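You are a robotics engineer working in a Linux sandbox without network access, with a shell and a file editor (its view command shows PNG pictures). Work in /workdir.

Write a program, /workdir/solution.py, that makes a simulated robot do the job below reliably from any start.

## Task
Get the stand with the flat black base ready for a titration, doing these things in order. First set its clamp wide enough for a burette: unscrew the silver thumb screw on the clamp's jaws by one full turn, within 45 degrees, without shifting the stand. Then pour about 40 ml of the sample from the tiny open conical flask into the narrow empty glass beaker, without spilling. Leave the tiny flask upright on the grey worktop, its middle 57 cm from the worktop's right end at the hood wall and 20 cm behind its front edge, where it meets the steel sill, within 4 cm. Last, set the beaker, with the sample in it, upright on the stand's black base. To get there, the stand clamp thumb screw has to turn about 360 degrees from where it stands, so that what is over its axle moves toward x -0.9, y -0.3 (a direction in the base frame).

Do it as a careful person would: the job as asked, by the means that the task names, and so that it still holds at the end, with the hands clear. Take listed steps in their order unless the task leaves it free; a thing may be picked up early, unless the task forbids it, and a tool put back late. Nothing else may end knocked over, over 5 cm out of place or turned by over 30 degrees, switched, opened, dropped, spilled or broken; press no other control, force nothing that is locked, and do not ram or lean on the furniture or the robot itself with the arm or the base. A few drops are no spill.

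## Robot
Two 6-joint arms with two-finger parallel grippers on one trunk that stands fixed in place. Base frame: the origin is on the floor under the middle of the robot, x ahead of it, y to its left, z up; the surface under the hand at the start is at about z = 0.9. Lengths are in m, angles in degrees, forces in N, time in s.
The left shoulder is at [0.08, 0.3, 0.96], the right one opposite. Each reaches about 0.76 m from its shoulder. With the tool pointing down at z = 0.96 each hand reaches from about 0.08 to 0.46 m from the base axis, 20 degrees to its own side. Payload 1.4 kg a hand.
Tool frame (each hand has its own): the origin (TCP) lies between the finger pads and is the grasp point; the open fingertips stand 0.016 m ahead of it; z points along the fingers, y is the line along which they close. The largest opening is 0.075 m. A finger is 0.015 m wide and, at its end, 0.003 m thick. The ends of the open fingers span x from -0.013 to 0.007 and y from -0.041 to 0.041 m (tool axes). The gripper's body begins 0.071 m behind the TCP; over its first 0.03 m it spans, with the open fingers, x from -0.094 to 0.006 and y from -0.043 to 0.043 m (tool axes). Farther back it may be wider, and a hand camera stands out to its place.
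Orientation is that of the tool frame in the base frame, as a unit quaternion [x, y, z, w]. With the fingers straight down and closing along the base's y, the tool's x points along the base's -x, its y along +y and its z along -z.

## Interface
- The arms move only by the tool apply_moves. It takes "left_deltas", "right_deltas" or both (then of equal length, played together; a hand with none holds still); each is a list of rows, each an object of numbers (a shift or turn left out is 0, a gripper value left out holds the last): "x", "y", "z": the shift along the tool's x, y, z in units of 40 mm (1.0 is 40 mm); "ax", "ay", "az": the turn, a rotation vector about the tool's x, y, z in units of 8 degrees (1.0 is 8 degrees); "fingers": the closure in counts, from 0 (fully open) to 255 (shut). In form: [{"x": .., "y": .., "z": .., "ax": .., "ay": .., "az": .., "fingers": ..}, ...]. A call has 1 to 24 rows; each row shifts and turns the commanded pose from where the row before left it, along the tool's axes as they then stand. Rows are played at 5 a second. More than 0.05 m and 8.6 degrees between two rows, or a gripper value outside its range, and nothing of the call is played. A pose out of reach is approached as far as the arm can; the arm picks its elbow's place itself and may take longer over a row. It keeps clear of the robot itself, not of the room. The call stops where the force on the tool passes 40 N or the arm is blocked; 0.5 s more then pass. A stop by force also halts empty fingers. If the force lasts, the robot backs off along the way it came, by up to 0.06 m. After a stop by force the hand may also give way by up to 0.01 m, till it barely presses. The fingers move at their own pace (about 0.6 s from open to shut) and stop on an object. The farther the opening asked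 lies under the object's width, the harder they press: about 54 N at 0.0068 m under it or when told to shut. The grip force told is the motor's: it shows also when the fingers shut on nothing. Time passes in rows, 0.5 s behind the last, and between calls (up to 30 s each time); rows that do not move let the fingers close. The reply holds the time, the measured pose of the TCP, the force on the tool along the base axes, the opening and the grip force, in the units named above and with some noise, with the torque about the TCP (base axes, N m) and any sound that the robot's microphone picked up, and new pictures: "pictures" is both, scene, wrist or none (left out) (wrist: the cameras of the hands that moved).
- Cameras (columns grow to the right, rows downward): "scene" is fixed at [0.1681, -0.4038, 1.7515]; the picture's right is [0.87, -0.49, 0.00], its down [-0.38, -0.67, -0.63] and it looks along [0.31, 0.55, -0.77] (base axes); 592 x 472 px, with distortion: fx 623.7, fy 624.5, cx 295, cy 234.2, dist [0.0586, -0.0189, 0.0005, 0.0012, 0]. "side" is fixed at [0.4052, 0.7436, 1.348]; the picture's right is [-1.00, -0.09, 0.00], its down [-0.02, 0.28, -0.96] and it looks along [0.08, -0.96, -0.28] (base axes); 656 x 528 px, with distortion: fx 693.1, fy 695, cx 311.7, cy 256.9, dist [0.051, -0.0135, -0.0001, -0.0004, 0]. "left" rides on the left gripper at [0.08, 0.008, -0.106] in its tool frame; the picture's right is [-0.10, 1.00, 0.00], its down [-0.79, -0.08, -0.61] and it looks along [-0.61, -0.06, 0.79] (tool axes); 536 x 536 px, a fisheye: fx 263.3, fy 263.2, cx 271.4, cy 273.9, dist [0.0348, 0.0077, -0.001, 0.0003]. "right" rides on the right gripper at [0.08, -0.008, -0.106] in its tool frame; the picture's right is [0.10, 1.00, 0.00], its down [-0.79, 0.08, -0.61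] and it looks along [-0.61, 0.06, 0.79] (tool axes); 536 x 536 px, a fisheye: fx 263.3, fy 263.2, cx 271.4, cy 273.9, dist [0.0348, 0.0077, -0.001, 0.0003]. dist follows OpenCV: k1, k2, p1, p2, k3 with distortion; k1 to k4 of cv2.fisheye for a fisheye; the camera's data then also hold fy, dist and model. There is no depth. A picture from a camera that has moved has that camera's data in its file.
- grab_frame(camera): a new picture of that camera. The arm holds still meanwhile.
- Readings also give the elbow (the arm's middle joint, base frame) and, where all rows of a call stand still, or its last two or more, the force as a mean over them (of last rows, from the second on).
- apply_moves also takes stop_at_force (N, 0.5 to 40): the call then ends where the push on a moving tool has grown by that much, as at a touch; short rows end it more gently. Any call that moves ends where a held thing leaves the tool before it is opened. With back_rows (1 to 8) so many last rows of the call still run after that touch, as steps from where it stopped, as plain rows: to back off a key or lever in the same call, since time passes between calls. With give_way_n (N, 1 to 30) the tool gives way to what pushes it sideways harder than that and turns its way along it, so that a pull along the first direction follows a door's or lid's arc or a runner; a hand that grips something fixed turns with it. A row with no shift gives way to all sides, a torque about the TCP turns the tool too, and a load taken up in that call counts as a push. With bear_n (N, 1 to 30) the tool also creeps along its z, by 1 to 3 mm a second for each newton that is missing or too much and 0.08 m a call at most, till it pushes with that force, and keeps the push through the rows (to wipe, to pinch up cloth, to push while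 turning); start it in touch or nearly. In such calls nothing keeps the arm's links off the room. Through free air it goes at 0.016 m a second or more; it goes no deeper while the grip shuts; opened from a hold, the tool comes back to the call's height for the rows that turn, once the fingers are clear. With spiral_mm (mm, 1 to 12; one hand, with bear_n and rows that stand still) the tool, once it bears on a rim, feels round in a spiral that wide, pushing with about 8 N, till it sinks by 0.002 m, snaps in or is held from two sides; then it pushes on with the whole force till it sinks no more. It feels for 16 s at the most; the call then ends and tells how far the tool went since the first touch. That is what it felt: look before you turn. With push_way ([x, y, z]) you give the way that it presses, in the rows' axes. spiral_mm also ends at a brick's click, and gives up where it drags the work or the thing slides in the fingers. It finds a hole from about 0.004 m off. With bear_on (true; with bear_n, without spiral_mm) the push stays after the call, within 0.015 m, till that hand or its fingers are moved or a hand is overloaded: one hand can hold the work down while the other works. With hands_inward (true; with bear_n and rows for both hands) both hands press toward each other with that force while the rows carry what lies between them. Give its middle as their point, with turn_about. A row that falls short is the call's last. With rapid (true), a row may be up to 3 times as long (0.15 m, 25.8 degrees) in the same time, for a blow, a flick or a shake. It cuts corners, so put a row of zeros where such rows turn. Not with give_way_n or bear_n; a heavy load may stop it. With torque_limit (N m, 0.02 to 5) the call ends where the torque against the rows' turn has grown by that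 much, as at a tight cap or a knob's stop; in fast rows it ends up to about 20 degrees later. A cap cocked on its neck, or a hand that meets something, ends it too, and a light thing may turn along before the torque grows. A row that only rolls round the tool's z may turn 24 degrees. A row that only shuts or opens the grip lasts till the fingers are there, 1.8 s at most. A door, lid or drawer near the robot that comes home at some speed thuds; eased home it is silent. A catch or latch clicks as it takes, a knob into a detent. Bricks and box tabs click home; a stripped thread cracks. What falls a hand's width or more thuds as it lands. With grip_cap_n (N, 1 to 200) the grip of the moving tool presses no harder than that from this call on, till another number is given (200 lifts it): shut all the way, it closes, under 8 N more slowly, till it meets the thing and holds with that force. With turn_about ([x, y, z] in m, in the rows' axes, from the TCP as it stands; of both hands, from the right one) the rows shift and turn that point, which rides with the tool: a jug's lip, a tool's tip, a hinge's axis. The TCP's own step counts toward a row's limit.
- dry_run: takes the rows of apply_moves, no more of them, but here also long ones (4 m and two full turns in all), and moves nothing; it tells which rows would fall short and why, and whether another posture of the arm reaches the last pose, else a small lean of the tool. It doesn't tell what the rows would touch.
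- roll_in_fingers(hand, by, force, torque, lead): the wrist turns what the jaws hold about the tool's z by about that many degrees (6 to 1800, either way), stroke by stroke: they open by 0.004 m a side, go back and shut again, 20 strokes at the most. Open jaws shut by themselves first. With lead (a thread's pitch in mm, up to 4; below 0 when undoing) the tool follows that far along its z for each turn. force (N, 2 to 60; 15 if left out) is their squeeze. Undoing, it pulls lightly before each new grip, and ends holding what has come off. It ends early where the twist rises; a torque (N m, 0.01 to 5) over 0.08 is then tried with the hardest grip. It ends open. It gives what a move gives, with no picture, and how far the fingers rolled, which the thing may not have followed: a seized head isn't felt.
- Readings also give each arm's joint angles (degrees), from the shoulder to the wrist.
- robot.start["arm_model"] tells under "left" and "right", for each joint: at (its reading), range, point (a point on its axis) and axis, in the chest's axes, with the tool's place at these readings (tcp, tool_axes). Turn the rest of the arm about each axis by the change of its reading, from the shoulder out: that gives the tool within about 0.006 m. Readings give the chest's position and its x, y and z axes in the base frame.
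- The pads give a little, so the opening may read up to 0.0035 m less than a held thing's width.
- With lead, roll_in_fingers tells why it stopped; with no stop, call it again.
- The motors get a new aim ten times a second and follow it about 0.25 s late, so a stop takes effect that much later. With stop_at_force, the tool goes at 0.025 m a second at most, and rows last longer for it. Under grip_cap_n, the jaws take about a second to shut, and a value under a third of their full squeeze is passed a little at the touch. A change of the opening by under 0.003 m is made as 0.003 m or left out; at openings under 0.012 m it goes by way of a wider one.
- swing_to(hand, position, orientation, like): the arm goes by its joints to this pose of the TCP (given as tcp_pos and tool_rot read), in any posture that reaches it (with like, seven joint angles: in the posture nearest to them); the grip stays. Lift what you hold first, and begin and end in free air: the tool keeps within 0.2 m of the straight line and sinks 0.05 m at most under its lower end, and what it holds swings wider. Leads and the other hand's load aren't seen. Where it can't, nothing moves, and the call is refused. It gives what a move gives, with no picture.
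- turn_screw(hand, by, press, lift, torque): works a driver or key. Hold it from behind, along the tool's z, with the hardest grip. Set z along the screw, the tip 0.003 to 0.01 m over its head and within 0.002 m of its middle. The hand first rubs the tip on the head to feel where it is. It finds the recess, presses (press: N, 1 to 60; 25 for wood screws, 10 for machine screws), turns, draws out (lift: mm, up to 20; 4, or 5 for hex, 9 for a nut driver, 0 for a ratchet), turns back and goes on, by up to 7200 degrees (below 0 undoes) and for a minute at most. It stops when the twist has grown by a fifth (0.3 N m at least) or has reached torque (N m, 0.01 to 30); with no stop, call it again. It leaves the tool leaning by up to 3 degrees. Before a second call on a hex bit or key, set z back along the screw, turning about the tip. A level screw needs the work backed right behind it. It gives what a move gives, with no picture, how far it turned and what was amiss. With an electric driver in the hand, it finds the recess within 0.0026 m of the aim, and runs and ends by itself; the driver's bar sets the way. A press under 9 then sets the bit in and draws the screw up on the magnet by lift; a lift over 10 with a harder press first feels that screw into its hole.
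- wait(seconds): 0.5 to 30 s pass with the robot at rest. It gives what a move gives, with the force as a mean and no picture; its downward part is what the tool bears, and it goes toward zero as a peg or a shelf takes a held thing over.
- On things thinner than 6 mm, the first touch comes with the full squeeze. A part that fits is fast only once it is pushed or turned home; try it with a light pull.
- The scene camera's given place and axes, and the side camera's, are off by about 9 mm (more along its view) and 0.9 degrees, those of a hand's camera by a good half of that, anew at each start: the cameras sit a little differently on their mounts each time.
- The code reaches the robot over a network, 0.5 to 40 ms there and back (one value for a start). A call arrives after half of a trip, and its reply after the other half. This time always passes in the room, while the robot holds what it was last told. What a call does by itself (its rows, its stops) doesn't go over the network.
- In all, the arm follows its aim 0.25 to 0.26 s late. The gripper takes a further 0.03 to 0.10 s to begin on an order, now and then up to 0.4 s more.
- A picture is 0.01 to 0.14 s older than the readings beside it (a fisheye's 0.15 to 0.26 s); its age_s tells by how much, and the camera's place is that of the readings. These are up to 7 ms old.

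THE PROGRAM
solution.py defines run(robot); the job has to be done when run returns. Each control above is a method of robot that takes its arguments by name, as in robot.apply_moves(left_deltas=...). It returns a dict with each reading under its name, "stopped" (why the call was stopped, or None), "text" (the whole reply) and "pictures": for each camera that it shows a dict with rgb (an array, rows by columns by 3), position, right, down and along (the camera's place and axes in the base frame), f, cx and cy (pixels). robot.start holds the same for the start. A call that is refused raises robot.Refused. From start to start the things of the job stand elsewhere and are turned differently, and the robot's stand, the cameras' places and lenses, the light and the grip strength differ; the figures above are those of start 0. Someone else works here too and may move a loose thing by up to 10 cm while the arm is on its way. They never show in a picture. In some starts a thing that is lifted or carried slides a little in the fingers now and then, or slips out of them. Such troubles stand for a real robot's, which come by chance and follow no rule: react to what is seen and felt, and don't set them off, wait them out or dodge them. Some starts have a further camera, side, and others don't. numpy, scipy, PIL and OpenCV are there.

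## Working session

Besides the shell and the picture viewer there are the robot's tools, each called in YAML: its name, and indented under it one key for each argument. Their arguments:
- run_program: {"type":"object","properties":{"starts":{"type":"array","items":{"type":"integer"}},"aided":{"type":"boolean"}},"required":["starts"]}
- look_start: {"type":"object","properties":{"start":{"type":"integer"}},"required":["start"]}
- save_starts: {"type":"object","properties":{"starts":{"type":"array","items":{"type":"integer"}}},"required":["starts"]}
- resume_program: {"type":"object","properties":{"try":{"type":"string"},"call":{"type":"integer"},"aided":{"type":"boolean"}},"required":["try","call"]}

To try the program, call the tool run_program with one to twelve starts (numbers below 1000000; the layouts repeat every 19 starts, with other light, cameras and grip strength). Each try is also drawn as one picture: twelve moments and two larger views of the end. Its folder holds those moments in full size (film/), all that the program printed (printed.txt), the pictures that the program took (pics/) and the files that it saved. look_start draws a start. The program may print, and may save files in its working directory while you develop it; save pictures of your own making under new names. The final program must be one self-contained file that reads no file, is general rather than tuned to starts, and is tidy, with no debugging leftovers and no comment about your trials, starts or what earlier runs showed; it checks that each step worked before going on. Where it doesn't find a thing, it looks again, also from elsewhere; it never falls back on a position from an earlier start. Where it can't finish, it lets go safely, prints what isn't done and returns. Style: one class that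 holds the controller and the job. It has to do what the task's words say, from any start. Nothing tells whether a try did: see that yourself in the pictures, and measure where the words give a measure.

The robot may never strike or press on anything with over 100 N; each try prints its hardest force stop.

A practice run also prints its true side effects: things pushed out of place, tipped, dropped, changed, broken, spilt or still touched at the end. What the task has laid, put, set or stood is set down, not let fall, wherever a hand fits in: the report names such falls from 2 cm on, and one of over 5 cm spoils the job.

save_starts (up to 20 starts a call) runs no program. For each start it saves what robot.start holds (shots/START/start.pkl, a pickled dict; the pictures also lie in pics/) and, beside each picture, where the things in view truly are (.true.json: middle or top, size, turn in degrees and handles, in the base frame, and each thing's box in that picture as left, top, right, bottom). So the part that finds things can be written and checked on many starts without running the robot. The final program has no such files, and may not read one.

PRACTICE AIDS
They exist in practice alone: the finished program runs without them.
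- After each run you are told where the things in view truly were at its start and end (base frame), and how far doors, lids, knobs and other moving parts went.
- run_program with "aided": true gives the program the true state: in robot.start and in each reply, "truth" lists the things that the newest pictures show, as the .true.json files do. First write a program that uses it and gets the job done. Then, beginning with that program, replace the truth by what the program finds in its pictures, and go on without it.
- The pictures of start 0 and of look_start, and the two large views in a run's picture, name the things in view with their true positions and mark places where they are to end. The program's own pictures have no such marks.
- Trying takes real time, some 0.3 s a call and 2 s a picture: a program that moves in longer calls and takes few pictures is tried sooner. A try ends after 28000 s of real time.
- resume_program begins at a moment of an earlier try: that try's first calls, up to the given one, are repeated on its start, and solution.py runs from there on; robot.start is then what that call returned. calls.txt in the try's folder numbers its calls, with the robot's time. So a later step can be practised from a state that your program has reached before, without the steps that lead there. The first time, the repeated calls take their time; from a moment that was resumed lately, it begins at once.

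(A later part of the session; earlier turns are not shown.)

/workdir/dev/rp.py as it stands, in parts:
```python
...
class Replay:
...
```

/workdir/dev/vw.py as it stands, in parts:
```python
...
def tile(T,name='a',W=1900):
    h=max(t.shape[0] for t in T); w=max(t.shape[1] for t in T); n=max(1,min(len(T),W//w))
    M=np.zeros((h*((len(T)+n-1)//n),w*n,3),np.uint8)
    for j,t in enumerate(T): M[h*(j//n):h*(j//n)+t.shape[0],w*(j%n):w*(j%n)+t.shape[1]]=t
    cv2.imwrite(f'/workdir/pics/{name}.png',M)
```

```bash
cd /workdir/runs; for s in 17 33; do echo == $s; cut -c1-170 018_start$s/dbg.txt; done
```

```text
== 17
base 1.2131788 [ 0.5296 -0.0785  0.9137 -0.0207] 0.8800234557276937
corner -0.12299999999999983 -0.3949999999999997 1.0
  glassware 3 {'flask': (array([0.5079, 0.1497, 0.8922]), np.float64(0.29292995171438063)), 'beaker': (array([0.4484, 0.0507, 0.8962]), np.float64(0.2663328925516073))} t
      sight flask 1.0 0.253 [ 1.5 -0.5  0. ]
  flask level (np.float64(0.029000000000000026), np.float32(0.012976272))
      sight flask 1.0 0.308 [ 0.  -1.5  0. ]
  flask level (np.float64(0.029000000000000026), np.float32(0.027568383))
      sight flask 1.0 0.326 [-0.5 -0.5  0. ]
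  flask level (np.float64(0.029000000000000026), np.float32(0.030036967))
    roomiest -10 [40. 38. 30. 24. 20.]
      sight beaker 0.56 0.324 [1. 2. 0.]
      sight flask 0.85 0.271 [1.5 0.5 0. ]
      sight beaker 0.79 0.237 [0.5 2.  0. ]
      sight flask 1.0 0.326 [1. 0. 0.]
      miss [-0.4 -0.7  1.3] [0. 0. 0.]
      sight flask 1.0 0.263 [ 2.  -0.5  0. ]
  grip 0.0275 27.0 [ 0.0748 -0.      0.0425] t[0.5, 0.162, 0.953]/0/0.9 n[0.442, 0.062, 0.941]/0/0.9
    roomiest [-40 -45] [25. 25. 26. 29. 31. 36. 39. 40. 40. 40.]
    roomiest [-40.   0.   0.   0.] [29. 30. 31. 30. 30. 29. 29. 28. 26. 24.]
      sight beaker 0.59 0.356 [-0.5 -0.5  0. ]
      sight beaker 1.0 0.352 [1.  0.5 0. ]
      sight beaker 1.0 0.288 [ 1. -2.  0.]
      sight beaker 1.0 0.28 [ 0. -1.  0.]
      sight beaker 0.89 0.253 [ 0.  -0.5  0. ]
      sight beaker 0.89 0.237 [0. 0. 0.]
    level 50 112.1 46.25 0.021 t[0.453, 0.117, 0.994]/50/0.926 n[0.442, 0.062, 0.941]/0/0.9
      sight beaker 0.89 0.227 [0.5 2.5 0. ]
    level 50 116.7 47.25 0.01 t[0.453, 0.114, 0.995]/50/0.927 n[0.442, 0.062, 0.941]/0/0.9
    roomiest [-10.     0.15  -0.1    0.  ] [13.  9. 14. 34. 40. 38. 33. 30. 30. 33.]
      sight beaker 1.0 0.285 [ 3.5 -1.5  0. ]
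      sight beaker 0.59 0.332 [ 0.5 -2.   0. ]
    down 1 -5.5 t[0.596, 0.111, 0.963]/1/0.91 n[0.442, 0.062, 0.941]/0/0.9
    down 2 -2.9 t[0.596, 0.112, 0.961]/1/0.908 n[0.442, 0.062, 0.941]/0/0.9
    down 3 0.1 t[0.598, 0.112, 0.959]/0/0.907 n[0.442, 0.062, 0.941]/0/0.9
    down 4 -1.8 t[0.598, 0.112, 0.953]/0/0.9 n[0.442, 0.062, 0.941]/0/0.9
    down 5 3.3 t[0.6, 0.111, 0.953]/0/0.9 n[0.442, 0.062, 0.941]/0/0.9
    down 6 8.1 t[0.6, 0.111, 0.953]/0/0.9 n[0.442, 0.062, 0.941]/0/0.9
  glassware 3 {'flask': (array([0.6049, 0.0952, 0.8942]), np.float64(0.2784023100531292)), 'beaker': (array([0.4474, 0.0507, 0.8972]), np.float64(0.2816183081587501))} t[
      sight beaker 1.0 0.279 [-1.  0.  0.]
  beaker level (np.float64(0.04700000000000004), np.float32(0.012942183))
      sight beaker 1.0 0.276 [-1.  1.  0.]
  beaker level (np.float64(0.04750000000000004), np.float32(0.013965966))
      sight beaker 1.0 0.303 [0. 0. 0.]
  beaker level (np.float64(0.02350000000000002), np.float32(0.014002797))
  base [ 0.5296 -0.0785  0.9137 -0.0207] (array([ 0.5271, -0.078 ,  0.9148, -0.0168]), np.float64(0.7594418525695801))
    roomiest -15 [40. 40. 40. 33. 25.]
      sight flask 1.0 0.26 [0.  0.5 0. ]
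      sight beaker 1.0 0.299 [-3.  1.  0.]
      sight flask 0.68 0.28 [-11.5   1.    0. ]
      sight beaker 1.0 0.199 [-0.5  0.5  0. ]
      miss [-0.6  0.3  0.1] [-0.2 -0.4  0.8]
      sight beaker 0.93 0.322 [0.5 1.  0. ]
  grip 0.0598 17.0 [0.0407 0.     0.0269] t[0.6, 0.111, 0.953]/0/0.9 n[0.443, 0.061, 0.941]/0/0.9
    roomiest [-20.   0.   0.   0.] [40. 35. 33. 33. 33. 33. 33. 33. 33. 20.]
      sight flask 0.89 0.293 [-2.   1.5  0. ]
      sight flask 1.0 0.28 [ 1.5 -1.5  0. ]
      sight flask 1.0 0.283 [ 1.5 -2.5  0. ]
    down 1 3.1 t[0.6, 0.111, 0.953]/0/0.9 n[0.504, -0.079, 0.972]/0/0.931
    down 2 2.8 t[0.6, 0.111, 0.953]/0/0.9 n[0.504, -0.08, 0.966]/0/0.925
    down 3 2.8 t[0.6, 0.111, 0.953]/0/0.9 n[0.504, -0.08, 0.962]/0/0.921
    down 4 6.7 t[0.6, 0.111, 0.953]/0/0.9 n[0.505, -0.082, 0.961]/0/0.92
== 33
base 1.1978043 [ 0.523  -0.1856  0.9104 -0.0476] 0.9141025144382303
corner -0.12299999999999983 -0.4009999999999997 1.0
  glassware 2 {'flask': (array([0.4877, 0.0389, 0.8894]), np.float64(0.31485565957962935)), 'beaker': (array([ 0.5092, -0.0516,  0.8924]), np.float64(0.2664879884802126))
      sight flask 1.0 0.303 [ 0.  -0.5  0. ]
  flask level (np.float64(0.028250000000000025), np.float32(0.022277322))
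      sight flask 1.0 0.346 [-1.   0.5  0. ]
  flask level (np.float64(0.029250000000000026), np.float32(0.036501978))
    roomiest 0 [40. 40. 39. 33. 24.]
      sight beaker 1.0 0.234 [ 0.  -0.5  0. ]
      sight flask 0.89 0.307 [ 1.  -0.5  0. ]
      sight beaker 1.0 0.282 [0.  0.5 0. ]
      sight flask 1.0 0.327 [-6.5  0.   0. ]
      miss [ 0.6 -0.7  1.3] [0. 0. 0.]
      sight flask 1.0 0.285 [3.5 1.  0. ]
  grip 0.0267 25.2 [ 0.0755 -0.      0.0433] t[0.481, 0.057, 0.953]/1/0.9 n[0.507, -0.033, 0.941]/0/0.9
    roomiest [-20 -40] [24. 32. 34. 34. 40. 40. 40. 40. 31. 17.]
    roomiest [-20.   0.   0.   0.] [31. 31. 32. 32. 30. 29. 27. 26. 25. 24.]
      sight beaker 1.0 0.252 [3.5 0.  0. ]
      sight beaker 1.0 0.272 [ 4.5 -1.5  0. ]
      sight beaker 1.0 0.242 [-1.  -1.5  0. ]
      sight beaker 0.91 0.248 [ 0.  -3.5  0. ]
      sight beaker 0.89 0.244 [0. 0. 0.]
    level 50 111.0 46.5 0.006 t[0.515, 0.024, 0.99]/50/0.922 n[0.507, -0.033, 0.941]/0/0.9
      sight beaker 0.79 0.269 [2.  1.5 0. ]
    level 65.0 117.2 44.25 0.011 t[0.522, 0.022, 0.995]/65/0.932 n[0.507, -0.033, 0.941]/0/0.9
      sight beaker 0.77 0.277 [1.  1.5 0. ]
    level 68.0 121.0 47.0 0.007 t[0.522, 0.025, 0.996]/68/0.935 n[0.507, -0.033, 0.941]/0/0.9
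      sight beaker 0.75 0.252 [1.5 1.5 0. ]
    level 71.0 124.8 46.0 0.008 t[0.522, 0.025, 0.996]/71/0.937 n[0.507, -0.033, 0.941]/0/0.9
      sight beaker 0.72 0.278 [2. 2. 0.]
    level 74.0 128.6 45.0 0.008 t[0.522, 0.025, 0.997]/74/0.94 n[0.507, -0.033, 0.941]/0/0.9
      sight beaker 0.71 0.282 [2.5 1.5 0. ]
    level 77.0 132.4 44.0 0.011 t[0.522, 0.025, 0.998]/77/0.943 n[0.507, -0.033, 0.941]/0/0.9
      sight beaker 0.72 0.288 [2.5 1.5 0. ]
    level 80.0 136.2 23.0 0.008 t[0.522, 0.025, 1.003]/79/0.949 n[0.507, -0.033, 0.941]/0/0.9
      sight beaker 0.7 0.252 [3.  1.5 0. ]
    level 83.0 140.0 42.75 0.014 t[0.523, 0.024, 1.004]/83/0.953 n[0.507, -0.033, 0.941]/0/0.9
      sight beaker 0.69 0.272 [2.5 2.  0. ]
    level 86.0 143.8 21.0 0.01 t[0.523, 0.025, 1.008]/85/0.96 n[0.507, -0.033, 0.941]/0/0.9
      sight beaker 0.68 0.26 [2.  0.5 0. ]
    level 89.0 147.7 13.5 0.012 t[0.522, 0.024, 1.01]/89/0.964 n[0.507, -0.033, 0.941]/0/0.9
      sight beaker 0.68 0.291 [0.5 0.  0. ]
    level 92.0 151.5 13.75 0.017 t[0.523, 0.024, 1.016]/91/0.97 n[0.507, -0.033, 0.941]/0/0.9
      sight beaker 0.68 0.31 [1.5 0.  0. ]
    level 92.0 154.9 12.25 0.033 t[0.522, 0.024, 1.016]/91/0.97 n[0.507, -0.033, 0.941]/0/0.9
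      sight beaker 0.67 0.271 [0. 0. 0.]
    level 95.0 158.8 18.25 0.027 t[0.523, 0.024, 1.016]/94/0.967 n[0.507, -0.033, 0.941]/0/0.9
      sight beaker 0.67 0.265 [0. 0. 0.]
    level 95.0 162.1 18.25 0.028 t[0.523, 0.024, 1.015]/94/0.967 n[0.507, -0.033, 0.941]/0/0.9
      sight beaker 0.66 0.266 [ 1.  -0.5  0. ]
    level 95.7 165.9 17.5 0.028 t[0.523, 0.023, 1.017]/95/0.968 n[0.507, -0.033, 0.941]/0/0.9
      sight beaker 0.66 0.251 [0.5 0.  0. ]
    level 95.7 169.3 18.5 0.027 t[0.523, 0.023, 1.017]/95/0.968 n[0.507, -0.033, 0.941]/0/0.9
      sight beaker 0.87 0.272 [3.5 2.5 0. ]
    level 50 174.1 17.5 0.032 t[0.513, 0.018, 0.987]/50/0.919 n[0.507, -0.033, 0.941]/0/0.9
    roomiest [-10.    -0.15   0.05   0.5 ] [34. 28. 24. 26. 33. 23. 14.  6.  5. 32.]
      sight beaker 1.0 0.25 [1.5 2.5 0. ]
      sight beaker 1.0 0.234 [0.5 1.  0. ]
      sight beaker 1.0 0.218 [1.5 2.  0. ]
      sight beaker 1.0 0.253 [1.5 3.5 0. ]
    down 1 -4.1 t[0.601, 0.007, 0.97]/1/0.916 n[0.507, -0.033, 0.941]/0/0.9
    down 2 -3.8 t[0.601, 0.008, 0.965]/2/0.911 n[0.507, -0.033, 0.941]/0/0.9
    down 3 -1.6 t[0.601, 0.008, 0.962]/2/0.909 n[0.507, -0.033, 0.941]/0/0.9
    down 4 -1.2 t[0.601, 0.008, 0.958]/2/0.904 n[0.507, -0.033, 0.941]/0/0.9
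    down 5 1.1 t[0.602, 0.007, 0.955]/2/0.901 n[0.507, -0.033, 0.941]/0/0.9
    down 6 4.0 t[0.602, 0.008, 0.953]/2/0.899 n[0.507, -0.033, 0.941]/0/0.9
    down 7 8.9 t[0.604, 0.006, 0.954]/3/0.899 n[0.507, -0.033, 0.941]/0/0.9
  glassware 2 {'flask': (array([ 0.6087, -0.0186,  0.8904]), np.float64(0.2841684283486448)), 'beaker': (array([ 0.5097, -0.0516,  0.8924]), np.float64(0.3033624507189019
      sight beaker 1.0 0.296 [-1.  0.  0.]
  beaker level (np.float64(0.018500000000000016), np.float32(0.020551292))
      sight beaker 1.0 0.316 [0. 0. 0.]
  beaker level (np.float64(0.018250000000000016), np.float32(0.03465611))
  base [ 0.523  -0.1856  0.9104 -0.0476] (array([ 0.5249, -0.1862,  0.9099, -0.0304]), np.float64(0.8168621063232422))
    roomiest 0 [40. 40. 11.  5. 17.]
      sight flask 1.0 0.257 [ 0. -1.  0.]
      sight beaker 1.0 0.298 [ 0.5 -1.   0. ]
      sight flask 1.0 0.213 [-9.5 -2.   0. ]
      sight beaker 1.0 0.247 [ 1.  -0.5  0. ]
      miss [-0.2  1.6 -2.5] [ 0.4 -0.4  0.8]
      sight beaker 0.92 0.286 [ 2.  -0.5  0. ]
  grip 0.0611 19.1 [0.0424 0.     0.0292] t[0.607, 0.006, 0.953]/0/0.9 n[0.508, -0.036, 0.941]/0/0.9
    roomiest [-20.    -0.05   0.     0.  ] [27. 34. 33. 33. 33. 33. 33. 33. 33. 21.]
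      sight flask 0.87 0.201 [0. 0. 0.]
      sight flask 0.9 0.191 [-1.5 -1.5  0. ]
      sight flask 1.0 0.208 [-3.  -4.5  0. ]
      sight flask 1.0 0.175 [-7.5 -8.5  0. ]
    down 1 8.9 t[0.607, 0.006, 0.953]/0/0.9 n[0.49, -0.171, 0.967]/29/0.916
```

```bash
cd /workdir/runs; for s in 53 29; do echo == $s; cut -c1-150 018_start$s/dbg.txt | grep -v "sight" ; done; grep -n "sight flask" 018_start53/dbg.txt | tail -22
```

```text
== 53
base 1.264688 [ 0.528  -0.0786  0.9132 -0.0292] 0.8870834436793785
corner -0.12299999999999983 -0.3979999999999997 1.0
  glassware 3 {'flask': (array([0.5367, 0.1387, 0.8927]), np.float64(0.27685788246515125)), 'beaker': (array([0.4392, 0.0797, 0.8957]), np.float64(0.2
  flask level (np.float64(0.04125000000000004), np.float32(0.011158041))
  flask level (np.float64(0.027750000000000025), np.float32(0.026310585))
  flask level (np.float64(0.028500000000000025), np.float32(0.029656742))
    roomiest -20 [39. 27. 18.  8.  5.]
      miss [-0.4  0.8  2.1] [0. 0. 0.]
  grip 0.0277 28.5 [0.0744 0.     0.0414] t[0.531, 0.153, 0.953]/0/0.9 n[0.433, 0.092, 0.941]/0/0.9
    roomiest [-40 -55] [15. 18. 17. 20. 28. 30. 29. 34. 35. 33.]
    roomiest [-40.    -0.05   0.    -0.5 ] [14. 23. 23. 19. 17. 18. 18. 15. 15. 15.]
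    level 50 115.7 11.0 0.007 t[0.461, 0.155, 0.978]/48/0.916 n[0.433, 0.092, 0.941]/0/0.9
    level 65.0 121.9 52.5 0.007 t[0.468, 0.154, 0.983]/62/0.926 n[0.433, 0.092, 0.941]/0/0.9
    level 68.0 125.7 48.25 0.007 t[0.47, 0.154, 0.986]/65/0.931 n[0.433, 0.092, 0.941]/0/0.9
    level 71.0 129.5 57.75 0.006 t[0.47, 0.155, 0.989]/68/0.935 n[0.433, 0.092, 0.941]/0/0.9
    level 74.0 133.3 17.5 0.007 t[0.472, 0.156, 0.992]/71/0.939 n[0.433, 0.092, 0.941]/0/0.9
    level 77.0 137.2 21.0 0.004 t[0.472, 0.157, 0.994]/73/0.944 n[0.433, 0.092, 0.941]/0/0.9
    level 80.0 141.1 41.0 0.007 t[0.472, 0.158, 0.997]/77/0.949 n[0.433, 0.092, 0.941]/0/0.9
    level 83.0 145.0 53.5 0.008 t[0.473, 0.16, 1.002]/80/0.957 n[0.433, 0.092, 0.941]/0/0.9
    level 86.0 148.8 57.0 0.007 t[0.472, 0.161, 1.005]/83/0.962 n[0.433, 0.092, 0.941]/0/0.9
    level 89.0 152.7 51.0 0.005 t[0.473, 0.164, 1.009]/86/0.969 n[0.433, 0.092, 0.941]/0/0.9
    level 92.0 156.6 10.25 0.011 t[0.473, 0.163, 1.012]/89/0.976 n[0.433, 0.092, 0.941]/0/0.9
    level 95.0 160.5 14.0 0.025 t[0.472, 0.163, 1.017]/93/0.978 n[0.433, 0.092, 0.941]/0/0.9
    level 95.0 163.8 14.25 0.03 t[0.472, 0.163, 1.017]/93/0.978 n[0.433, 0.092, 0.941]/0/0.9
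    level 97.2 167.6 16.5 0.029 t[0.471, 0.162, 1.022]/95/0.981 n[0.433, 0.092, 0.941]/0/0.9
    level 97.2 171.0 16.75 0.027 t[0.471, 0.162, 1.021]/95/0.981 n[0.433, 0.092, 0.941]/0/0.9
    level 98.3 174.9 17.5 0.028 t[0.47, 0.161, 1.022]/96/0.98 n[0.433, 0.092, 0.941]/0/0.9
    level 98.3 178.2 19.5 0.03 t[0.47, 0.161, 1.021]/96/0.98 n[0.433, 0.092, 0.941]/0/0.9
    level 50 183.3 18.0 0.034 t[0.463, 0.155, 0.981]/48/0.918 n[0.433, 0.092, 0.941]/0/0.9
    roomiest [-30.     0.15  -0.15   0.5 ] [ 7.  7. 17. 29. 28. 28. 31. 36. 40. 31.]
    down 1 3.1 t[0.606, 0.107, 0.954]/5/0.898 n[0.433, 0.092, 0.941]/0/0.9
    down 2 7.5 t[0.607, 0.106, 0.954]/5/0.898 n[0.433, 0.092, 0.941]/0/0.9
  glassware 3 {'flask': (array([0.6132, 0.0877, 0.8927]), np.float64(0.21637741492024035)), 'beaker': (array([0.4377, 0.0802, 0.8957]), np.float64(0.2
  beaker level (np.float64(0.020250000000000018), np.float32(0.02753946))
  beaker level (np.float64(0.018750000000000017), np.float32(0.033898886))
  beaker level (np.float64(0.017500000000000016), np.float32(0.029889021))
  base [ 0.528  -0.0786  0.9132 -0.0292] (array([ 0.5246, -0.0789,  0.9139, -0.0183]), np.float64(0.860321044921875))
    roomiest 0 [40. 37. 24.  6. 10.]
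      miss [-0.1 -1.   0.1] [-0.2  0.5  1.3]
  grip 0.0585 18.8 [ 0.0394 -0.      0.0277] t[0.612, 0.104, 0.953]/0/0.9 n[0.433, 0.091, 0.941]/1/0.9
    roomiest [-20.     0.05   0.     0.  ] [18. 24. 31. 33. 33. 33. 32. 27. 26. 21.]
MISHAP the flask is not where it was 245.5 t[0.612, 0.104, 0.953]/0/0.9 n[0.432, 0.092, 0.972]/1/0.93
    down 1 -1.8 t[0.612, 0.104, 0.953]/0/0.9 n[0.431, 0.093, 0.965]/1/0.924
    down 2 -1.3 t[0.612, 0.104, 0.953]/0/0.9 n[0.431, 0.094, 0.961]/1/0.919
    down 3 -2.0 t[0.612, 0.104, 0.953]/0/0.9 n[0.431, 0.094, 0.955]/1/0.914
    down 4 -2.2 t[0.612, 0.104, 0.953]/0/0.9 n[0.431, 0.094, 0.95]/1/0.909
    down 5 -2.1 t[0.612, 0.104, 0.953]/0/0.9 n[0.431, 0.094, 0.945]/1/0.903
    down 6 -1.3 t[0.612, 0.104, 0.953]/0/0.9 n[0.431, 0.094, 0.941]/1/0.9
    down 7 3.4 t[0.612, 0.104, 0.953]/0/0.9 n[0.433, 0.093, 0.941]/0/0.9
    down 8 8.3 t[0.612, 0.104, 0.953]/0/0.9 n[0.435, 0.091, 0.941]/0/0.9
  glassware 3 {'flask': (array([0.614 , 0.0876, 0.8926]), np.float64(0.20761765679858513)), 'beaker': (array([0.4395, 0.0796, 0.8966]), np.float64(0.2
  beaker level (np.float64(0.018750000000000017), np.float32(0.027299708))
  beaker level (np.float64(0.017500000000000016), np.float32(0.035508193))
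  beaker level (np.float64(0.020250000000000018), np.float32(0.029655373))
  base [ 0.528  -0.0786  0.9132 -0.0292] (array([ 0.5249, -0.0791,  0.9134, -0.0179]), np.float64(0.8904629548390707))
    roomiest 0 [40. 36. 22.  8. 11.]
      miss [-0.3  0.3  0. ] [-0.3 -0.2  1.4]
  grip 0.0589 16.5 [0.04   0.     0.0278] t[0.612, 0.104, 0.953]/0/0.9 n[0.435, 0.088, 0.942]/2/0.899
    roomiest [-20.   0.   0.   0.] [16. 22. 24. 28. 33. 33. 33. 33. 33. 21.]
MISHAP the flask is not where it was 294.0 t[0.612, 0.104, 0.953]/0/0.9 n[0.435, 0.091, 0.972]/2/0.93
    down 1 -1.5 t[0.612, 0.104, 0.953]/0/0.9 n[0.434, 0.092, 0.966]/2/0.924
    down 2 -2.3 t[0.612, 0.104, 0.953]/0/0.9 n[0.433, 0.092, 0.96]/2/0.918
    down 3 -3.2 t[0.612, 0.104, 0.953]/0/0.9 n[0.434, 0.092, 0.954]/2/0.912
    down 4 -1.9 t[0.612, 0.104, 0.953]/0/0.9 n[0.434, 0.092, 0.95]/2/0.908
    down 5 -2.1 t[0.612, 0.104, 0.953]/0/0.9 n[0.434, 0.093, 0.945]/2/0.903
    down 6 -1.0 t[0.612, 0.104, 0.953]/0/0.9 n[0.436, 0.092, 0.941]/2/0.9
    down 7 3.9 t[0.612, 0.104, 0.953]/0/0.9 n[0.437, 0.091, 0.941]/2/0.9
    down 8 8.7 t[0.612, 0.104, 0.953]/0/0.9 n[0.439, 0.089, 0.941]/2/0.899
  glassware 3 {'flask': (array([0.6115, 0.0878, 0.8939]), np.float64(0.20926903302403155)), 'beaker': (array([0.445 , 0.0783, 0.8959]), np.float64(0.2
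  beaker level (np.float64(0.018750000000000017), np.float32(0.025109222))
  beaker level (np.float64(0.019000000000000017), np.float32(0.037586223))
  beaker level (np.float64(0.018250000000000016), np.float32(0.027027559))
  base [ 0.528  -0.0786  0.9132 -0.0292] (array([ 0.5249, -0.0793,  0.9132, -0.019 ]), np.float64(0.8639399210611979))
    roomiest 0 [40. 32. 17.  8. 16.]
      miss [-0.2 -0.2  0.5] [-0.5  0.   1.4]
  grip 0.0585 19.3 [0.0385 0.     0.0274] t[0.612, 0.104, 0.953]/0/0.9 n[0.441, 0.09, 0.941]/0/0.9
    roomiest [-20.     0.05   0.     0.  ] [20. 26. 32. 33. 30. 31. 30. 26. 25. 21.]
MISHAP the flask is not where it was 343.1 t[0.612, 0.104, 0.953]/0/0.9 n[0.438, 0.092, 0.971]/0/0.93
    down 1 -2.2 t[0.612, 0.104, 0.953]/0/0.9 n[0.438, 0.094, 0.964]/0/0.923
    down 2 -3.3 t[0.612, 0.104, 0.953]/0/0.9 n[0.438, 0.094, 0.958]/0/0.917
    down 3 -1.5 t[0.612, 0.104, 0.953]/0/0.9 n[0.438, 0.093, 0.955]/0/0.914
    down 4 -3.1 t[0.612, 0.104, 0.953]/0/0.9 n[0.438, 0.095, 0.948]/0/0.907
    down 5 -1.3 t[0.612, 0.104, 0.953]/0/0.9 n[0.438, 0.093, 0.945]/0/0.904
    down 6 -0.3 t[0.612, 0.104, 0.953]/0/0.9 n[0.439, 0.094, 0.941]/0/0.9
    down 7 5.0 t[0.612, 0.104, 0.953]/0/0.9 n[0.441, 0.092, 0.941]/1/0.9
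    down 8 9.8 t[0.612, 0.104, 0.953]/0/0.9 n[0.442, 0.092, 0.941]/1/0.9
  glassware 3 {'flask': (array([0.6118, 0.0876, 0.893 ]), np.float64(0.21244283143265413)), 'beaker': (array([0.4478, 0.0796, 0.895 ]), np.float64(0.2
  beaker level (np.float64(0.019250000000000017), np.float32(0.022999661))
  beaker level (np.float64(0.018250000000000016), np.float32(0.037668712))
  beaker level (np.float64(0.017750000000000016), np.float32(0.028650824))
  base [ 0.528  -0.0786  0.9132 -0.0292] (array([ 0.525 , -0.0796,  0.9131, -0.0177]), np.float64(0.8637924989064535))
    roomiest 0 [40. 29. 15.  9. 13.]
MISHAP the flask is not where it was 378.2 t[0.612, 0.104, 0.953]/0/0.9 n[0.442, 0.092, 0.941]/0/0.9
  glassware 3 {'flask': (array([0.6108, 0.0876, 0.893 ]), np.float64(0.18792571968959276)), 'beaker': (array([0.4463, 0.0796, 0.896 ]), np.float64(0.2
  beaker level (np.float64(0.019000000000000017), np.float32(0.028145205))
  beaker level (np.float64(0.019000000000000017), np.float32(0.035913594))
  beaker level (np.float64(0.020000000000000018), np.float32(0.03223824))
  base [ 0.528  -0.0786  0.9132 -0.0292] (array([ 0.5245, -0.0796,  0.9132, -0.0167]), np.float64(0.8819376627604166))
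    roomiest 0 [40. 31. 16.  9. 14.]
      miss [-0.2 -0.6  0.5] [-0.6 -0.1  1.7]
  grip 0.0585 16.5 [ 0.0382 -0.      0.0281] t[0.612, 0.104, 0.953]/0/0.9 n[0.442, 0.092, 0.941]/0/0.9
    roomiest [-20.   0.   0.   0.] [20. 21. 23. 28. 32. 33. 33. 33. 33. 22.]
MISHAP the flask is not where it was 415.6 t[0.612, 0.104, 0.953]/0/0.9 n[0.44, 0.095, 0.97]/1/0.928
    down 1 -4.5 t[0.612, 0.104, 0.953]/0/0.9 n[0.44, 0.094, 0.961]/0/0.92
    down 2 -3.4 t[0.612, 0.104, 0.953]/0/0.9 n[0.439, 0.095, 0.956]/0/0.916
    down 3 -3.4 t[0.612, 0.104, 0.953]/0/0.9 n[0.44, 0.095, 0.952]/0/0.911
    down 4 -3.8 t[0.612, 0.104, 0.953]/0/0.9 n[0.439, 0.095, 0.946]/0/0.905
    down 5 -4.1 t[0.612, 0.104, 0.953]/0/0.9 n[0.439, 0.096, 0.941]/0/0.9
    down 6 0.9 t[0.612, 0.104, 0.953]/0/0.9 n[0.44, 0.095, 0.941]/0/0.9
    down 7 6.0 t[0.612, 0.104, 0.953]/0/0.9 n[0.443, 0.093, 0.941]/1/0.9
== 29
base 1.139554 [ 0.5767 -0.1245  0.9146 -0.0129] 0.9032510456285978
corner -0.11999999999999983 -0.3979999999999997 1.0
  glassware 3 {'flask': (array([0.5424, 0.0875, 0.8941]), np.float64(0.27872044588035516)), 'beaker': (array([ 0.4794, -0.006 ,  0.8981]), np.float64(
  flask level (np.float64(0.028500000000000025), np.float32(0.0146397455))
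  flask level (np.float64(0.028500000000000025), np.float32(0.028658586))
  flask level (np.float64(0.028500000000000025), np.float32(0.028426485))
    roomiest -15 [40. 40. 36. 29. 25.]
      miss [ 0.8 -0.   0.6] [0. 0. 0.]
  grip 0.0273 30.4 [0.075 0.    0.043] t[0.542, 0.096, 0.953]/0/0.9 n[0.48, 0.0, 0.941]/0/0.9
    roomiest [-30 -45] [40. 40. 40. 40. 40. 40. 40. 40. 40. 40.]
    roomiest [-30.   0.   0.   0.] [40. 40. 40. 38. 35. 32. 31. 28. 25. 24.]
    level 50 116.2 45.5 0.009 t[0.488, 0.056, 0.995]/51/0.93 n[0.48, 0.0, 0.941]/0/0.9
    level 65.0 122.2 47.25 0.008 t[0.493, 0.057, 0.999]/65/0.94 n[0.48, 0.0, 0.941]/0/0.9
    level 68.0 126.0 45.0 0.009 t[0.494, 0.057, 1.0]/68/0.943 n[0.48, 0.0, 0.941]/0/0.9
    level 71.0 129.8 54.5 0.01 t[0.495, 0.056, 1.003]/71/0.948 n[0.48, 0.0, 0.941]/0/0.9
    level 74.0 133.6 46.25 0.006 t[0.495, 0.055, 1.004]/74/0.951 n[0.48, 0.0, 0.941]/0/0.9
    level 77.0 137.4 55.5 0.007 t[0.496, 0.057, 1.006]/77/0.955 n[0.48, 0.0, 0.941]/0/0.9
    level 80.0 141.2 47.5 0.004 t[0.495, 0.056, 1.009]/80/0.961 n[0.48, 0.0, 0.941]/0/0.9
    level 83.0 145.0 13.5 0.005 t[0.495, 0.056, 1.011]/83/0.965 n[0.48, 0.0, 0.941]/0/0.9
    level 86.0 148.8 32.25 0.005 t[0.495, 0.056, 1.013]/86/0.969 n[0.48, 0.0, 0.941]/0/0.9
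    level 89.0 152.6 10.75 0.011 t[0.495, 0.055, 1.017]/89/0.976 n[0.48, 0.0, 0.941]/0/0.9
    level 92.0 156.4 2.0 0.028 t[0.494, 0.055, 1.017]/92/0.975 n[0.48, 0.0, 0.941]/0/0.9
    level 95.0 160.2 19.0 0.034 t[0.493, 0.055, 1.02]/95/0.976 n[0.48, 0.0, 0.941]/0/0.9
    level 95.0 163.5 18.75 0.027 t[0.493, 0.055, 1.02]/95/0.976 n[0.48, 0.0, 0.941]/0/0.9
    level 50 168.1 17.5 0.029 t[0.486, 0.054, 0.994]/51/0.93 n[0.48, 0.0, 0.941]/0/0.9
    roomiest [-20.   0.   0.   0.] [24. 26. 32. 35. 30. 29. 26. 31. 40. 40.]
    down 1 -2.7 t[0.654, 0.056, 0.974]/1/0.92 n[0.48, 0.0, 0.941]/0/0.9
    down 2 0.4 t[0.655, 0.056, 0.972]/0/0.919 n[0.48, 0.0, 0.941]/0/0.9
    down 3 2.6 t[0.655, 0.056, 0.97]/0/0.917 n[0.48, 0.0, 0.941]/0/0.9
    down 4 0.4 t[0.654, 0.056, 0.962]/1/0.909 n[0.48, 0.0, 0.941]/0/0.9
    down 5 1.9 t[0.654, 0.056, 0.959]/1/0.906 n[0.48, 0.0, 0.941]/0/0.9
    down 6 2.2 t[0.654, 0.056, 0.954]/1/0.901 n[0.48, 0.0, 0.941]/0/0.9
    down 7 5.8 t[0.657, 0.056, 0.953]/1/0.9 n[0.48, 0.0, 0.941]/0/0.9
    down 8 10.6 t[0.659, 0.055, 0.953]/1/0.9 n[0.48, 0.0, 0.941]/0/0.9
  glassware 2 {'flask': (array([0.6539, 0.046 , 0.8961]), np.float64(0.25285822560067617)), 'beaker': (array([ 0.4804, -0.0075,  0.8981]), np.float64(
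  beaker level (np.float64(0.019750000000000018), np.float32(0.015920892))
  beaker level (np.float64(0.017750000000000016), np.float32(0.03308532))
  base [ 0.5767 -0.1245  0.9146 -0.0129] (array([ 0.5787, -0.1252,  0.9142,  0.0087]), np.float64(0.6554610729217529))
    roomiest -20 [40. 40. 40. 40. 35.]
      miss [ 0.2  1.2 -1.1] [ 0.5 -0.   0.4]
  grip 0.0594 18.0 [0.0415 0.     0.0285] t[0.66, 0.055, 0.953]/0/0.9 n[0.48, -0.001, 0.941]/1/0.9
    roomiest [-20.   0.   0.   0.] [36. 33. 33. 33. 33. 33. 33. 33. 33. 21.]
    down 1 -5.8 t[0.66, 0.055, 0.953]/0/0.9 n[0.547, -0.128, 0.962]/2/0.92
    down 2 -2.1 t[0.66, 0.055, 0.953]/0/0.9 n[0.548, -0.129, 0.961]/2/0.92
    down 3 2.6 t[0.66, 0.055, 0.953]/0/0.9 n[0.549, -0.131, 0.961]/1/0.92
    down 4 6.8 t[0.66, 0.055, 0.953]/0/0.9 n[0.551, -0.133, 0.961]/1/0.92
4:      sight flask 1.0 0.286 [0.5 0.  0. ]
6:      sight flask 1.0 0.298 [1.5 0.5 0. ]
8:      sight flask 1.0 0.281 [0. 0. 0.]
11:      sight flask 0.92 0.336 [2.5 1.  0. ]
13:      sight flask 1.0 0.269 [-5.  3.  0.]
15:      sight flask 1.0 0.265 [ 1.5 -1.5  0. ]
74:      sight flask 1.0 0.199 [11.  -1.5  0. ]
76:      sight flask 1.0 0.186 [-13.   2.   0.]
82:      sight flask 1.0 0.076 [-11.   -3.5   0. ]
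101:      sight flask 1.0 0.208 [13.  -1.5  0. ]
103:      sight flask 1.0 0.191 [6. 1. 0.]
109:      sight flask 1.0 0.071 [13.   0.5  0. ]
128:      sight flask 1.0 0.17 [13.  2.  0.]
130:      sight flask 1.0 0.217 [1.  1.5 0. ]
136:      sight flask 1.0 0.093 [11.  0.  0.]
155:      sight flask 1.0 0.133 [13. -2.  0.]
166:      sight flask 1.0 0.149 [-9.  -2.5  0. ]
168:      sight flask 1.0 0.189 [8.5 2.  0. ]
174:      sight flask 1.0 0.074 [13.  4.  0.]
```

View /workdir/runs/018_start33/film.png

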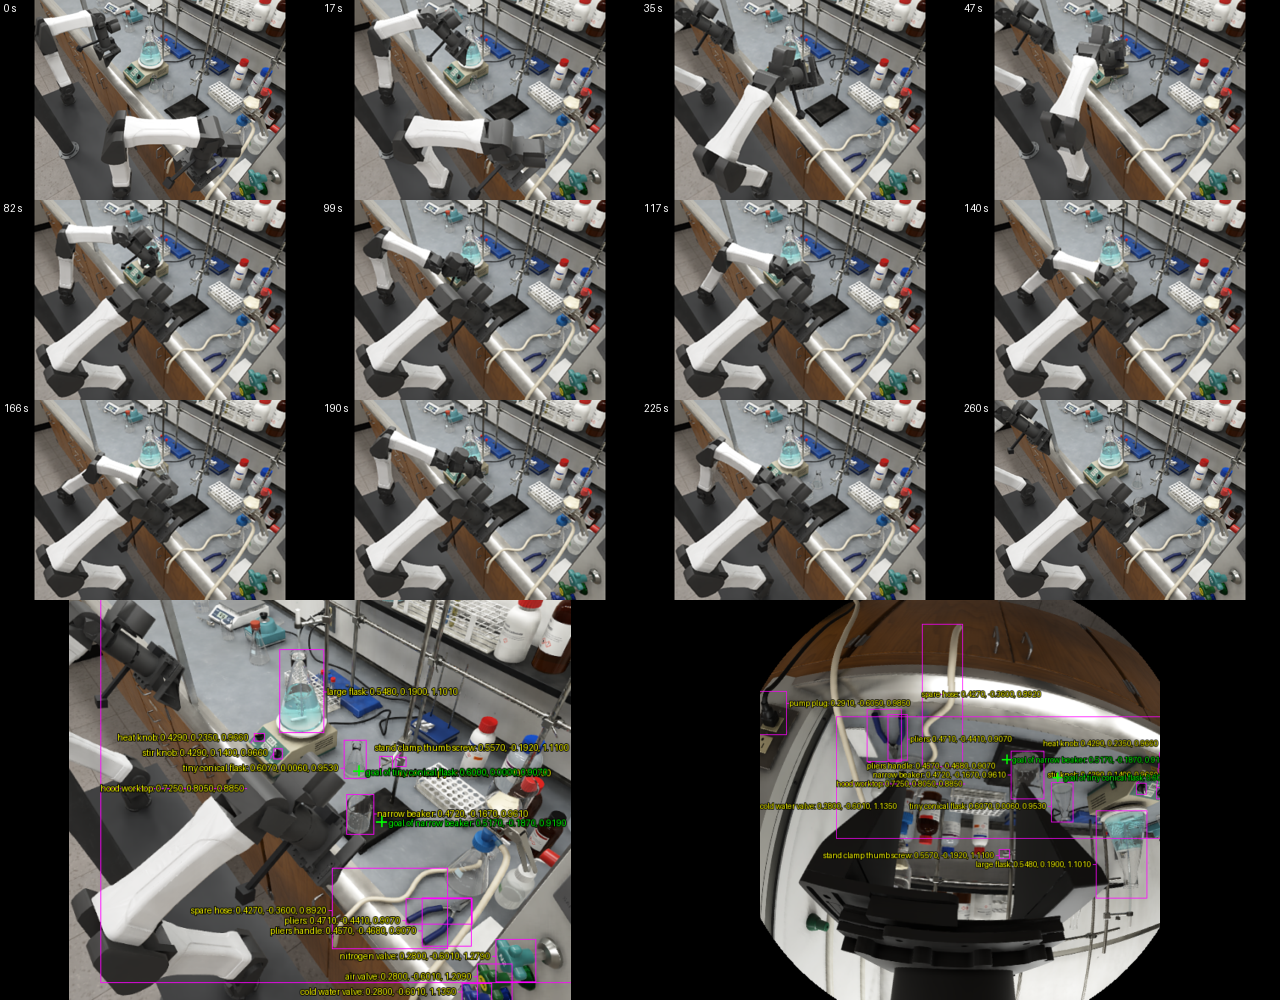

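```bash
cd /workdir/dev; export OMP_NUM_THREADS=1; cat rp.py vw.py; cat > t43.py <<'E'
import sys,pickle,numpy as np,rp
r=rp.Replay(sys.argv[1]); a,b=int(sys.argv[2]),int(sys.argv[3])
for i,(n,kw,rep) in enumerate(r.L):
    if a<=i<b:
        T={t['name']:t for t in rep.get('truth') or []}
        s=' '.join('%s%s/%s/%s'%(k[0],t['centre'],t['tilt'],t.get('turned',t.get('turn'))) for k in('tiny conical flask','narrow beaker') if (t:=T.get(k)))
        print(i,n[:5],len(kw.get('left_deltas',[])),rep['t'],rep['left_tcp_pos'],rep['left_grip_width'],rep['left_grip_force'],rep['left_contact_force'],s,rep['stopped'] or '', [l for l in rep['text'].split('\n') if 'sound' in l.lower() or 'heard' in l.lower()])
E
python3 t43.py 018_start33 134 160
```

```text
import pickle,glob,sys,os,numpy as np
def rundir(run): return sorted(glob.glob(f'/workdir/runs/{run}*'))[0] if not os.path.isdir(f'/workdir/runs/{run}') else f'/workdir/runs/{run}'
def readlog(run):
    f=open(rundir(run)+'/log.pkl','rb'); start=pickle.load(f); L=[]
    while True:
        try: L.append(pickle.load(f))
        except EOFError: return start,L
class End(BaseException): pass
class Replay:
    class Refused(Exception): pass
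    def __init__(s,run): s.start,s.L=readlog(run); s.n=0
    def __getattr__(s,name):
        if name.startswith('__'): raise AttributeError(name)
        def f(**kw):
            if s.n>=len(s.L) or s.L[s.n][0]!=name: raise End(f'call {s.n} {name}')
            s.n+=1; return s.L[s.n-1][2]
        return f
from lib import *
_D={}
def getlog(run):
    if run not in _D: _D[run]=pickle.load(open(run+'/log.pkl','rb'))
    return _D[run]
VS=pickle.load(open('/workdir/dev/views.pkl','rb'))
def view(run,i):
    v=[v for v in VS if v['run'].endswith(run) and v['i']==i][0]
    return Cam(getlog(v['run'])['log'][i]['pic']).moved(v['R'],v['p'])
def rect(c,o,u,v,ur,vr,res,grid=0.01,gain=1.0,label=''):
    us=np.arange(ur[0],ur[1],res); vs=np.arange(vr[1],vr[0],-res)
    P=np.asarray(o,float)+us[None,:,None]*np.asarray(u,float)+vs[:,None,None]*np.asarray(v,float)
    uv=c.proj(P).astype(np.float32); im=cv2.remap(np.ascontiguousarray(c.rgb[...,::-1]),uv[...,0],uv[...,1],cv2.INTER_CUBIC)
    im=(255*(im/255.)**(1/gain)).astype(np.uint8)
    if grid:
        for a in np.arange(np.ceil(ur[0]/grid),ur[1]/grid):
            for b in np.arange(np.ceil(vr[0]/grid),vr[1]/grid):
                x,y=int(round((a*grid-ur[0])/res)),int(round((vr[1]-b*grid)/res))
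                cv2.circle(im,(x,y),2 if a%5==0 and b%5==0 else 1,(0,0,255) if a==0 or b==0 else (0,255,0),-1)
    cv2.putText(im,label,(4,16),0,0.5,(0,255,255),1)
    return im
def tile(T,name='a',W=1900):
    h=max(t.shape[0] for t in T); w=max(t.shape[1] for t in T); n=max(1,min(len(T),W//w))
    M=np.zeros((h*((len(T)+n-1)//n),w*n,3),np.uint8)
    for j,t in enumerate(T): M[h*(j//n):h*(j//n)+t.shape[0],w*(j%n):w*(j%n)+t.shape[1]]=t
    cv2.imwrite(f'/workdir/pics/{name}.png',M)
134 apply 8 223.3 [0.4497, -0.0224, 0.9486] 0.0747 0.2 [-1.1, 0.6, 1.5] t[0.607, 0.006, 0.953]/0/None n[0.507, -0.033, 0.941]/0/None  []Traceback (most recent call last):
  File "/workdir/dev/t43.py", line 7, in <module>
    print(i,n[:5],len(kw.get('left_deltas',[])),rep['t'],rep['left_tcp_pos'],rep['left_grip_width'],rep['left_grip_force'],rep['left_contact_force'],s,rep['stopped'] or '', [l for l in rep['text'].split('\n') if 'sound' in l.lower() or 'heard' in l.lower()])
                                                ~~~^^^^^
KeyError: 't'
```

```bash
cd /workdir/dev; export OMP_NUM_THREADS=1; cat > t43.py <<'E'
import sys,pickle,numpy as np,rp
r=rp.Replay(sys.argv[1]); a,b=int(sys.argv[2]),int(sys.argv[3]); rep=dict(r.start)
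for i,(n,kw,rr) in enumerate(r.L):
    rep.update(rr)
    if a<=i<b:
        T={t['name']:t for t in rep.get('truth') or []}
        s=' '.join('%s%s/%s'%(k[0],t['centre'],t['tilt']) for k in('tiny conical flask','narrow beaker') if (t:=T.get(k)))
        if n=='grab_frame': print(i,'pic',s); continue
        print(i,n[:5],len(kw.get('left_deltas',[])),rep['t'],rep['left_tcp_pos'],rep['left_grip_width'],rep['left_grip_force'],rep['left_contact_force'],s,rep['stopped'] or '', [l for l in rep['text'].split('\n') if 'sound' in l.lower() or 'heard' in l.lower()] or '')
E
python3 t43.py 018_start33 134 160
cat > t44.py <<'E'
import sys,rp,cv2,numpy as np
from vw import tile
r=rp.Replay(sys.argv[1]); T=[]
for i in map(int,sys.argv[2:]):
    p=list(r.L[i][2]['pictures'].values())[0]; im=np.ascontiguousarray(np.asarray(p['rgb'])[...,::-1]); im=cv2.rotate(im,cv2.ROTATE_180); cv2.putText(im,str(i),(5,20),0,0.7,(0,255,255),2); T.append(im)
tile(T,W=1620)
E
```

```text
134 apply 8 223.3 [0.4497, -0.0224, 0.9486] 0.0747 0.2 [-1.1, 0.6, 1.5] t[0.607, 0.006, 0.953]/0 n[0.507, -0.033, 0.941]/0  
135 pic t[0.607, 0.006, 0.953]/0 n[0.507, -0.033, 0.941]/0
136 apply 2 224.6 [0.4497, -0.0224, 0.9486] 0.0747 0.1 [-0.4, 0.8, 1.2] t[0.607, 0.006, 0.953]/0 n[0.507, -0.033, 0.941]/0  
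137 apply 11 227.3 [0.5139, -0.0235, 0.938] 0.0747 0.0 [-3.8, 4.1, 0.3] t[0.607, 0.006, 0.953]/0 n[0.507, -0.033, 0.941]/0  
138 pic t[0.607, 0.006, 0.953]/0 n[0.507, -0.033, 0.941]/0
139 apply 1 228.9 [0.5149, -0.0247, 0.9391] 0.0611 18.9 [-3.5, 3.5, -0.4] t[0.607, 0.006, 0.953]/0 n[0.508, -0.036, 0.941]/0  
140 wait 0 229.9 [0.5151, -0.0246, 0.9392] 0.0611 19.1 [-1.6, 1.8, 0.5] t[0.607, 0.006, 0.953]/0 n[0.508, -0.036, 0.941]/0  
141 apply 7 232.4 [0.5149, -0.0211, 0.9638] 0.0611 19.6 [3.0, -5.0, -0.4] t[0.607, 0.006, 0.953]/0 n[0.509, -0.031, 0.947]/4  
142 apply 5 235.2 [0.5129, -0.02, 0.9702] 0.0611 20.1 [-0.2, 0.9, -2.7] t[0.607, 0.006, 0.953]/0 n[0.508, -0.029, 0.953]/4  
143 pic t[0.607, 0.006, 0.953]/0 n[0.508, -0.029, 0.953]/4
144 apply 12 238.5 [0.496, -0.0565, 0.975] 0.0611 19.3 [-1.4, 1.7, -1.5] t[0.607, 0.006, 0.953]/0 n[0.492, -0.065, 0.958]/3  
145 pic t[0.607, 0.006, 0.953]/0 n[0.492, -0.065, 0.958]/3
146 apply 12 241.7 [0.4912, -0.077, 0.9756] 0.0611 19.6 [-3.5, 8.1, -2.4] t[0.607, 0.006, 0.953]/0 n[0.487, -0.083, 0.958]/7  
147 pic t[0.607, 0.006, 0.953]/0 n[0.487, -0.083, 0.958]/7
148 apply 12 244.8 [0.5002, -0.0881, 0.9784] 0.0611 19.3 [-4.1, 11.3, 1.3] t[0.607, 0.006, 0.953]/0 n[0.492, -0.089, 0.961]/16  
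149 pic t[0.607, 0.006, 0.953]/0 n[0.492, -0.089, 0.961]/16
150 apply 12 248.1 [0.5116, -0.165, 0.9819] 0.0605 16.2 [3.2, -4.7, 3.0] t[0.607, 0.006, 0.953]/0 n[0.491, -0.169, 0.967]/29  
151 apply 4 249.4 [0.5143, -0.1662, 0.9856] 0.0605 16.0 [5.8, -7.9, 1.9] t[0.607, 0.006, 0.953]/0 n[0.49, -0.171, 0.967]/29  
152 apply 2 250.4 [0.5138, -0.1656, 0.9825] 0.0605 16.0 [-0.7, 1.5, -1.8] t[0.607, 0.006, 0.953]/0 n[0.49, -0.17, 0.967]/29  
153 apply 1 251.3 [0.5138, -0.1656, 0.9823] 0.075 0.1 [0.2, -0.7, 0.0] t[0.607, 0.006, 0.953]/0 n[0.472, -0.167, 0.961]/0  
154 apply 8 253.5 [0.4516, -0.1428, 0.9799] 0.075 0.0 [-1.0, 2.0, -3.8] t[0.607, 0.006, 0.953]/0 n[0.472, -0.167, 0.961]/0  
155 apply 6 255.2 [0.4525, -0.1425, 1.0551] 0.075 0.0 [-2.8, 5.0, -2.1] t[0.607, 0.006, 0.953]/0 n[0.472, -0.167, 0.961]/0  
156 apply 23 260.4 [0.2311, 0.3102, 1.1187] 0.075 0.0 [-0.1, -2.0, -2.3] t[0.607, 0.006, 0.953]/0 n[0.472, -0.167, 0.961]/0  
```

```bash
cd /workdir/dev; export OMP_NUM_THREADS=1; python3 t44.py 018_start33 138 143 145 147 149 135
```

```text
(no output)
```

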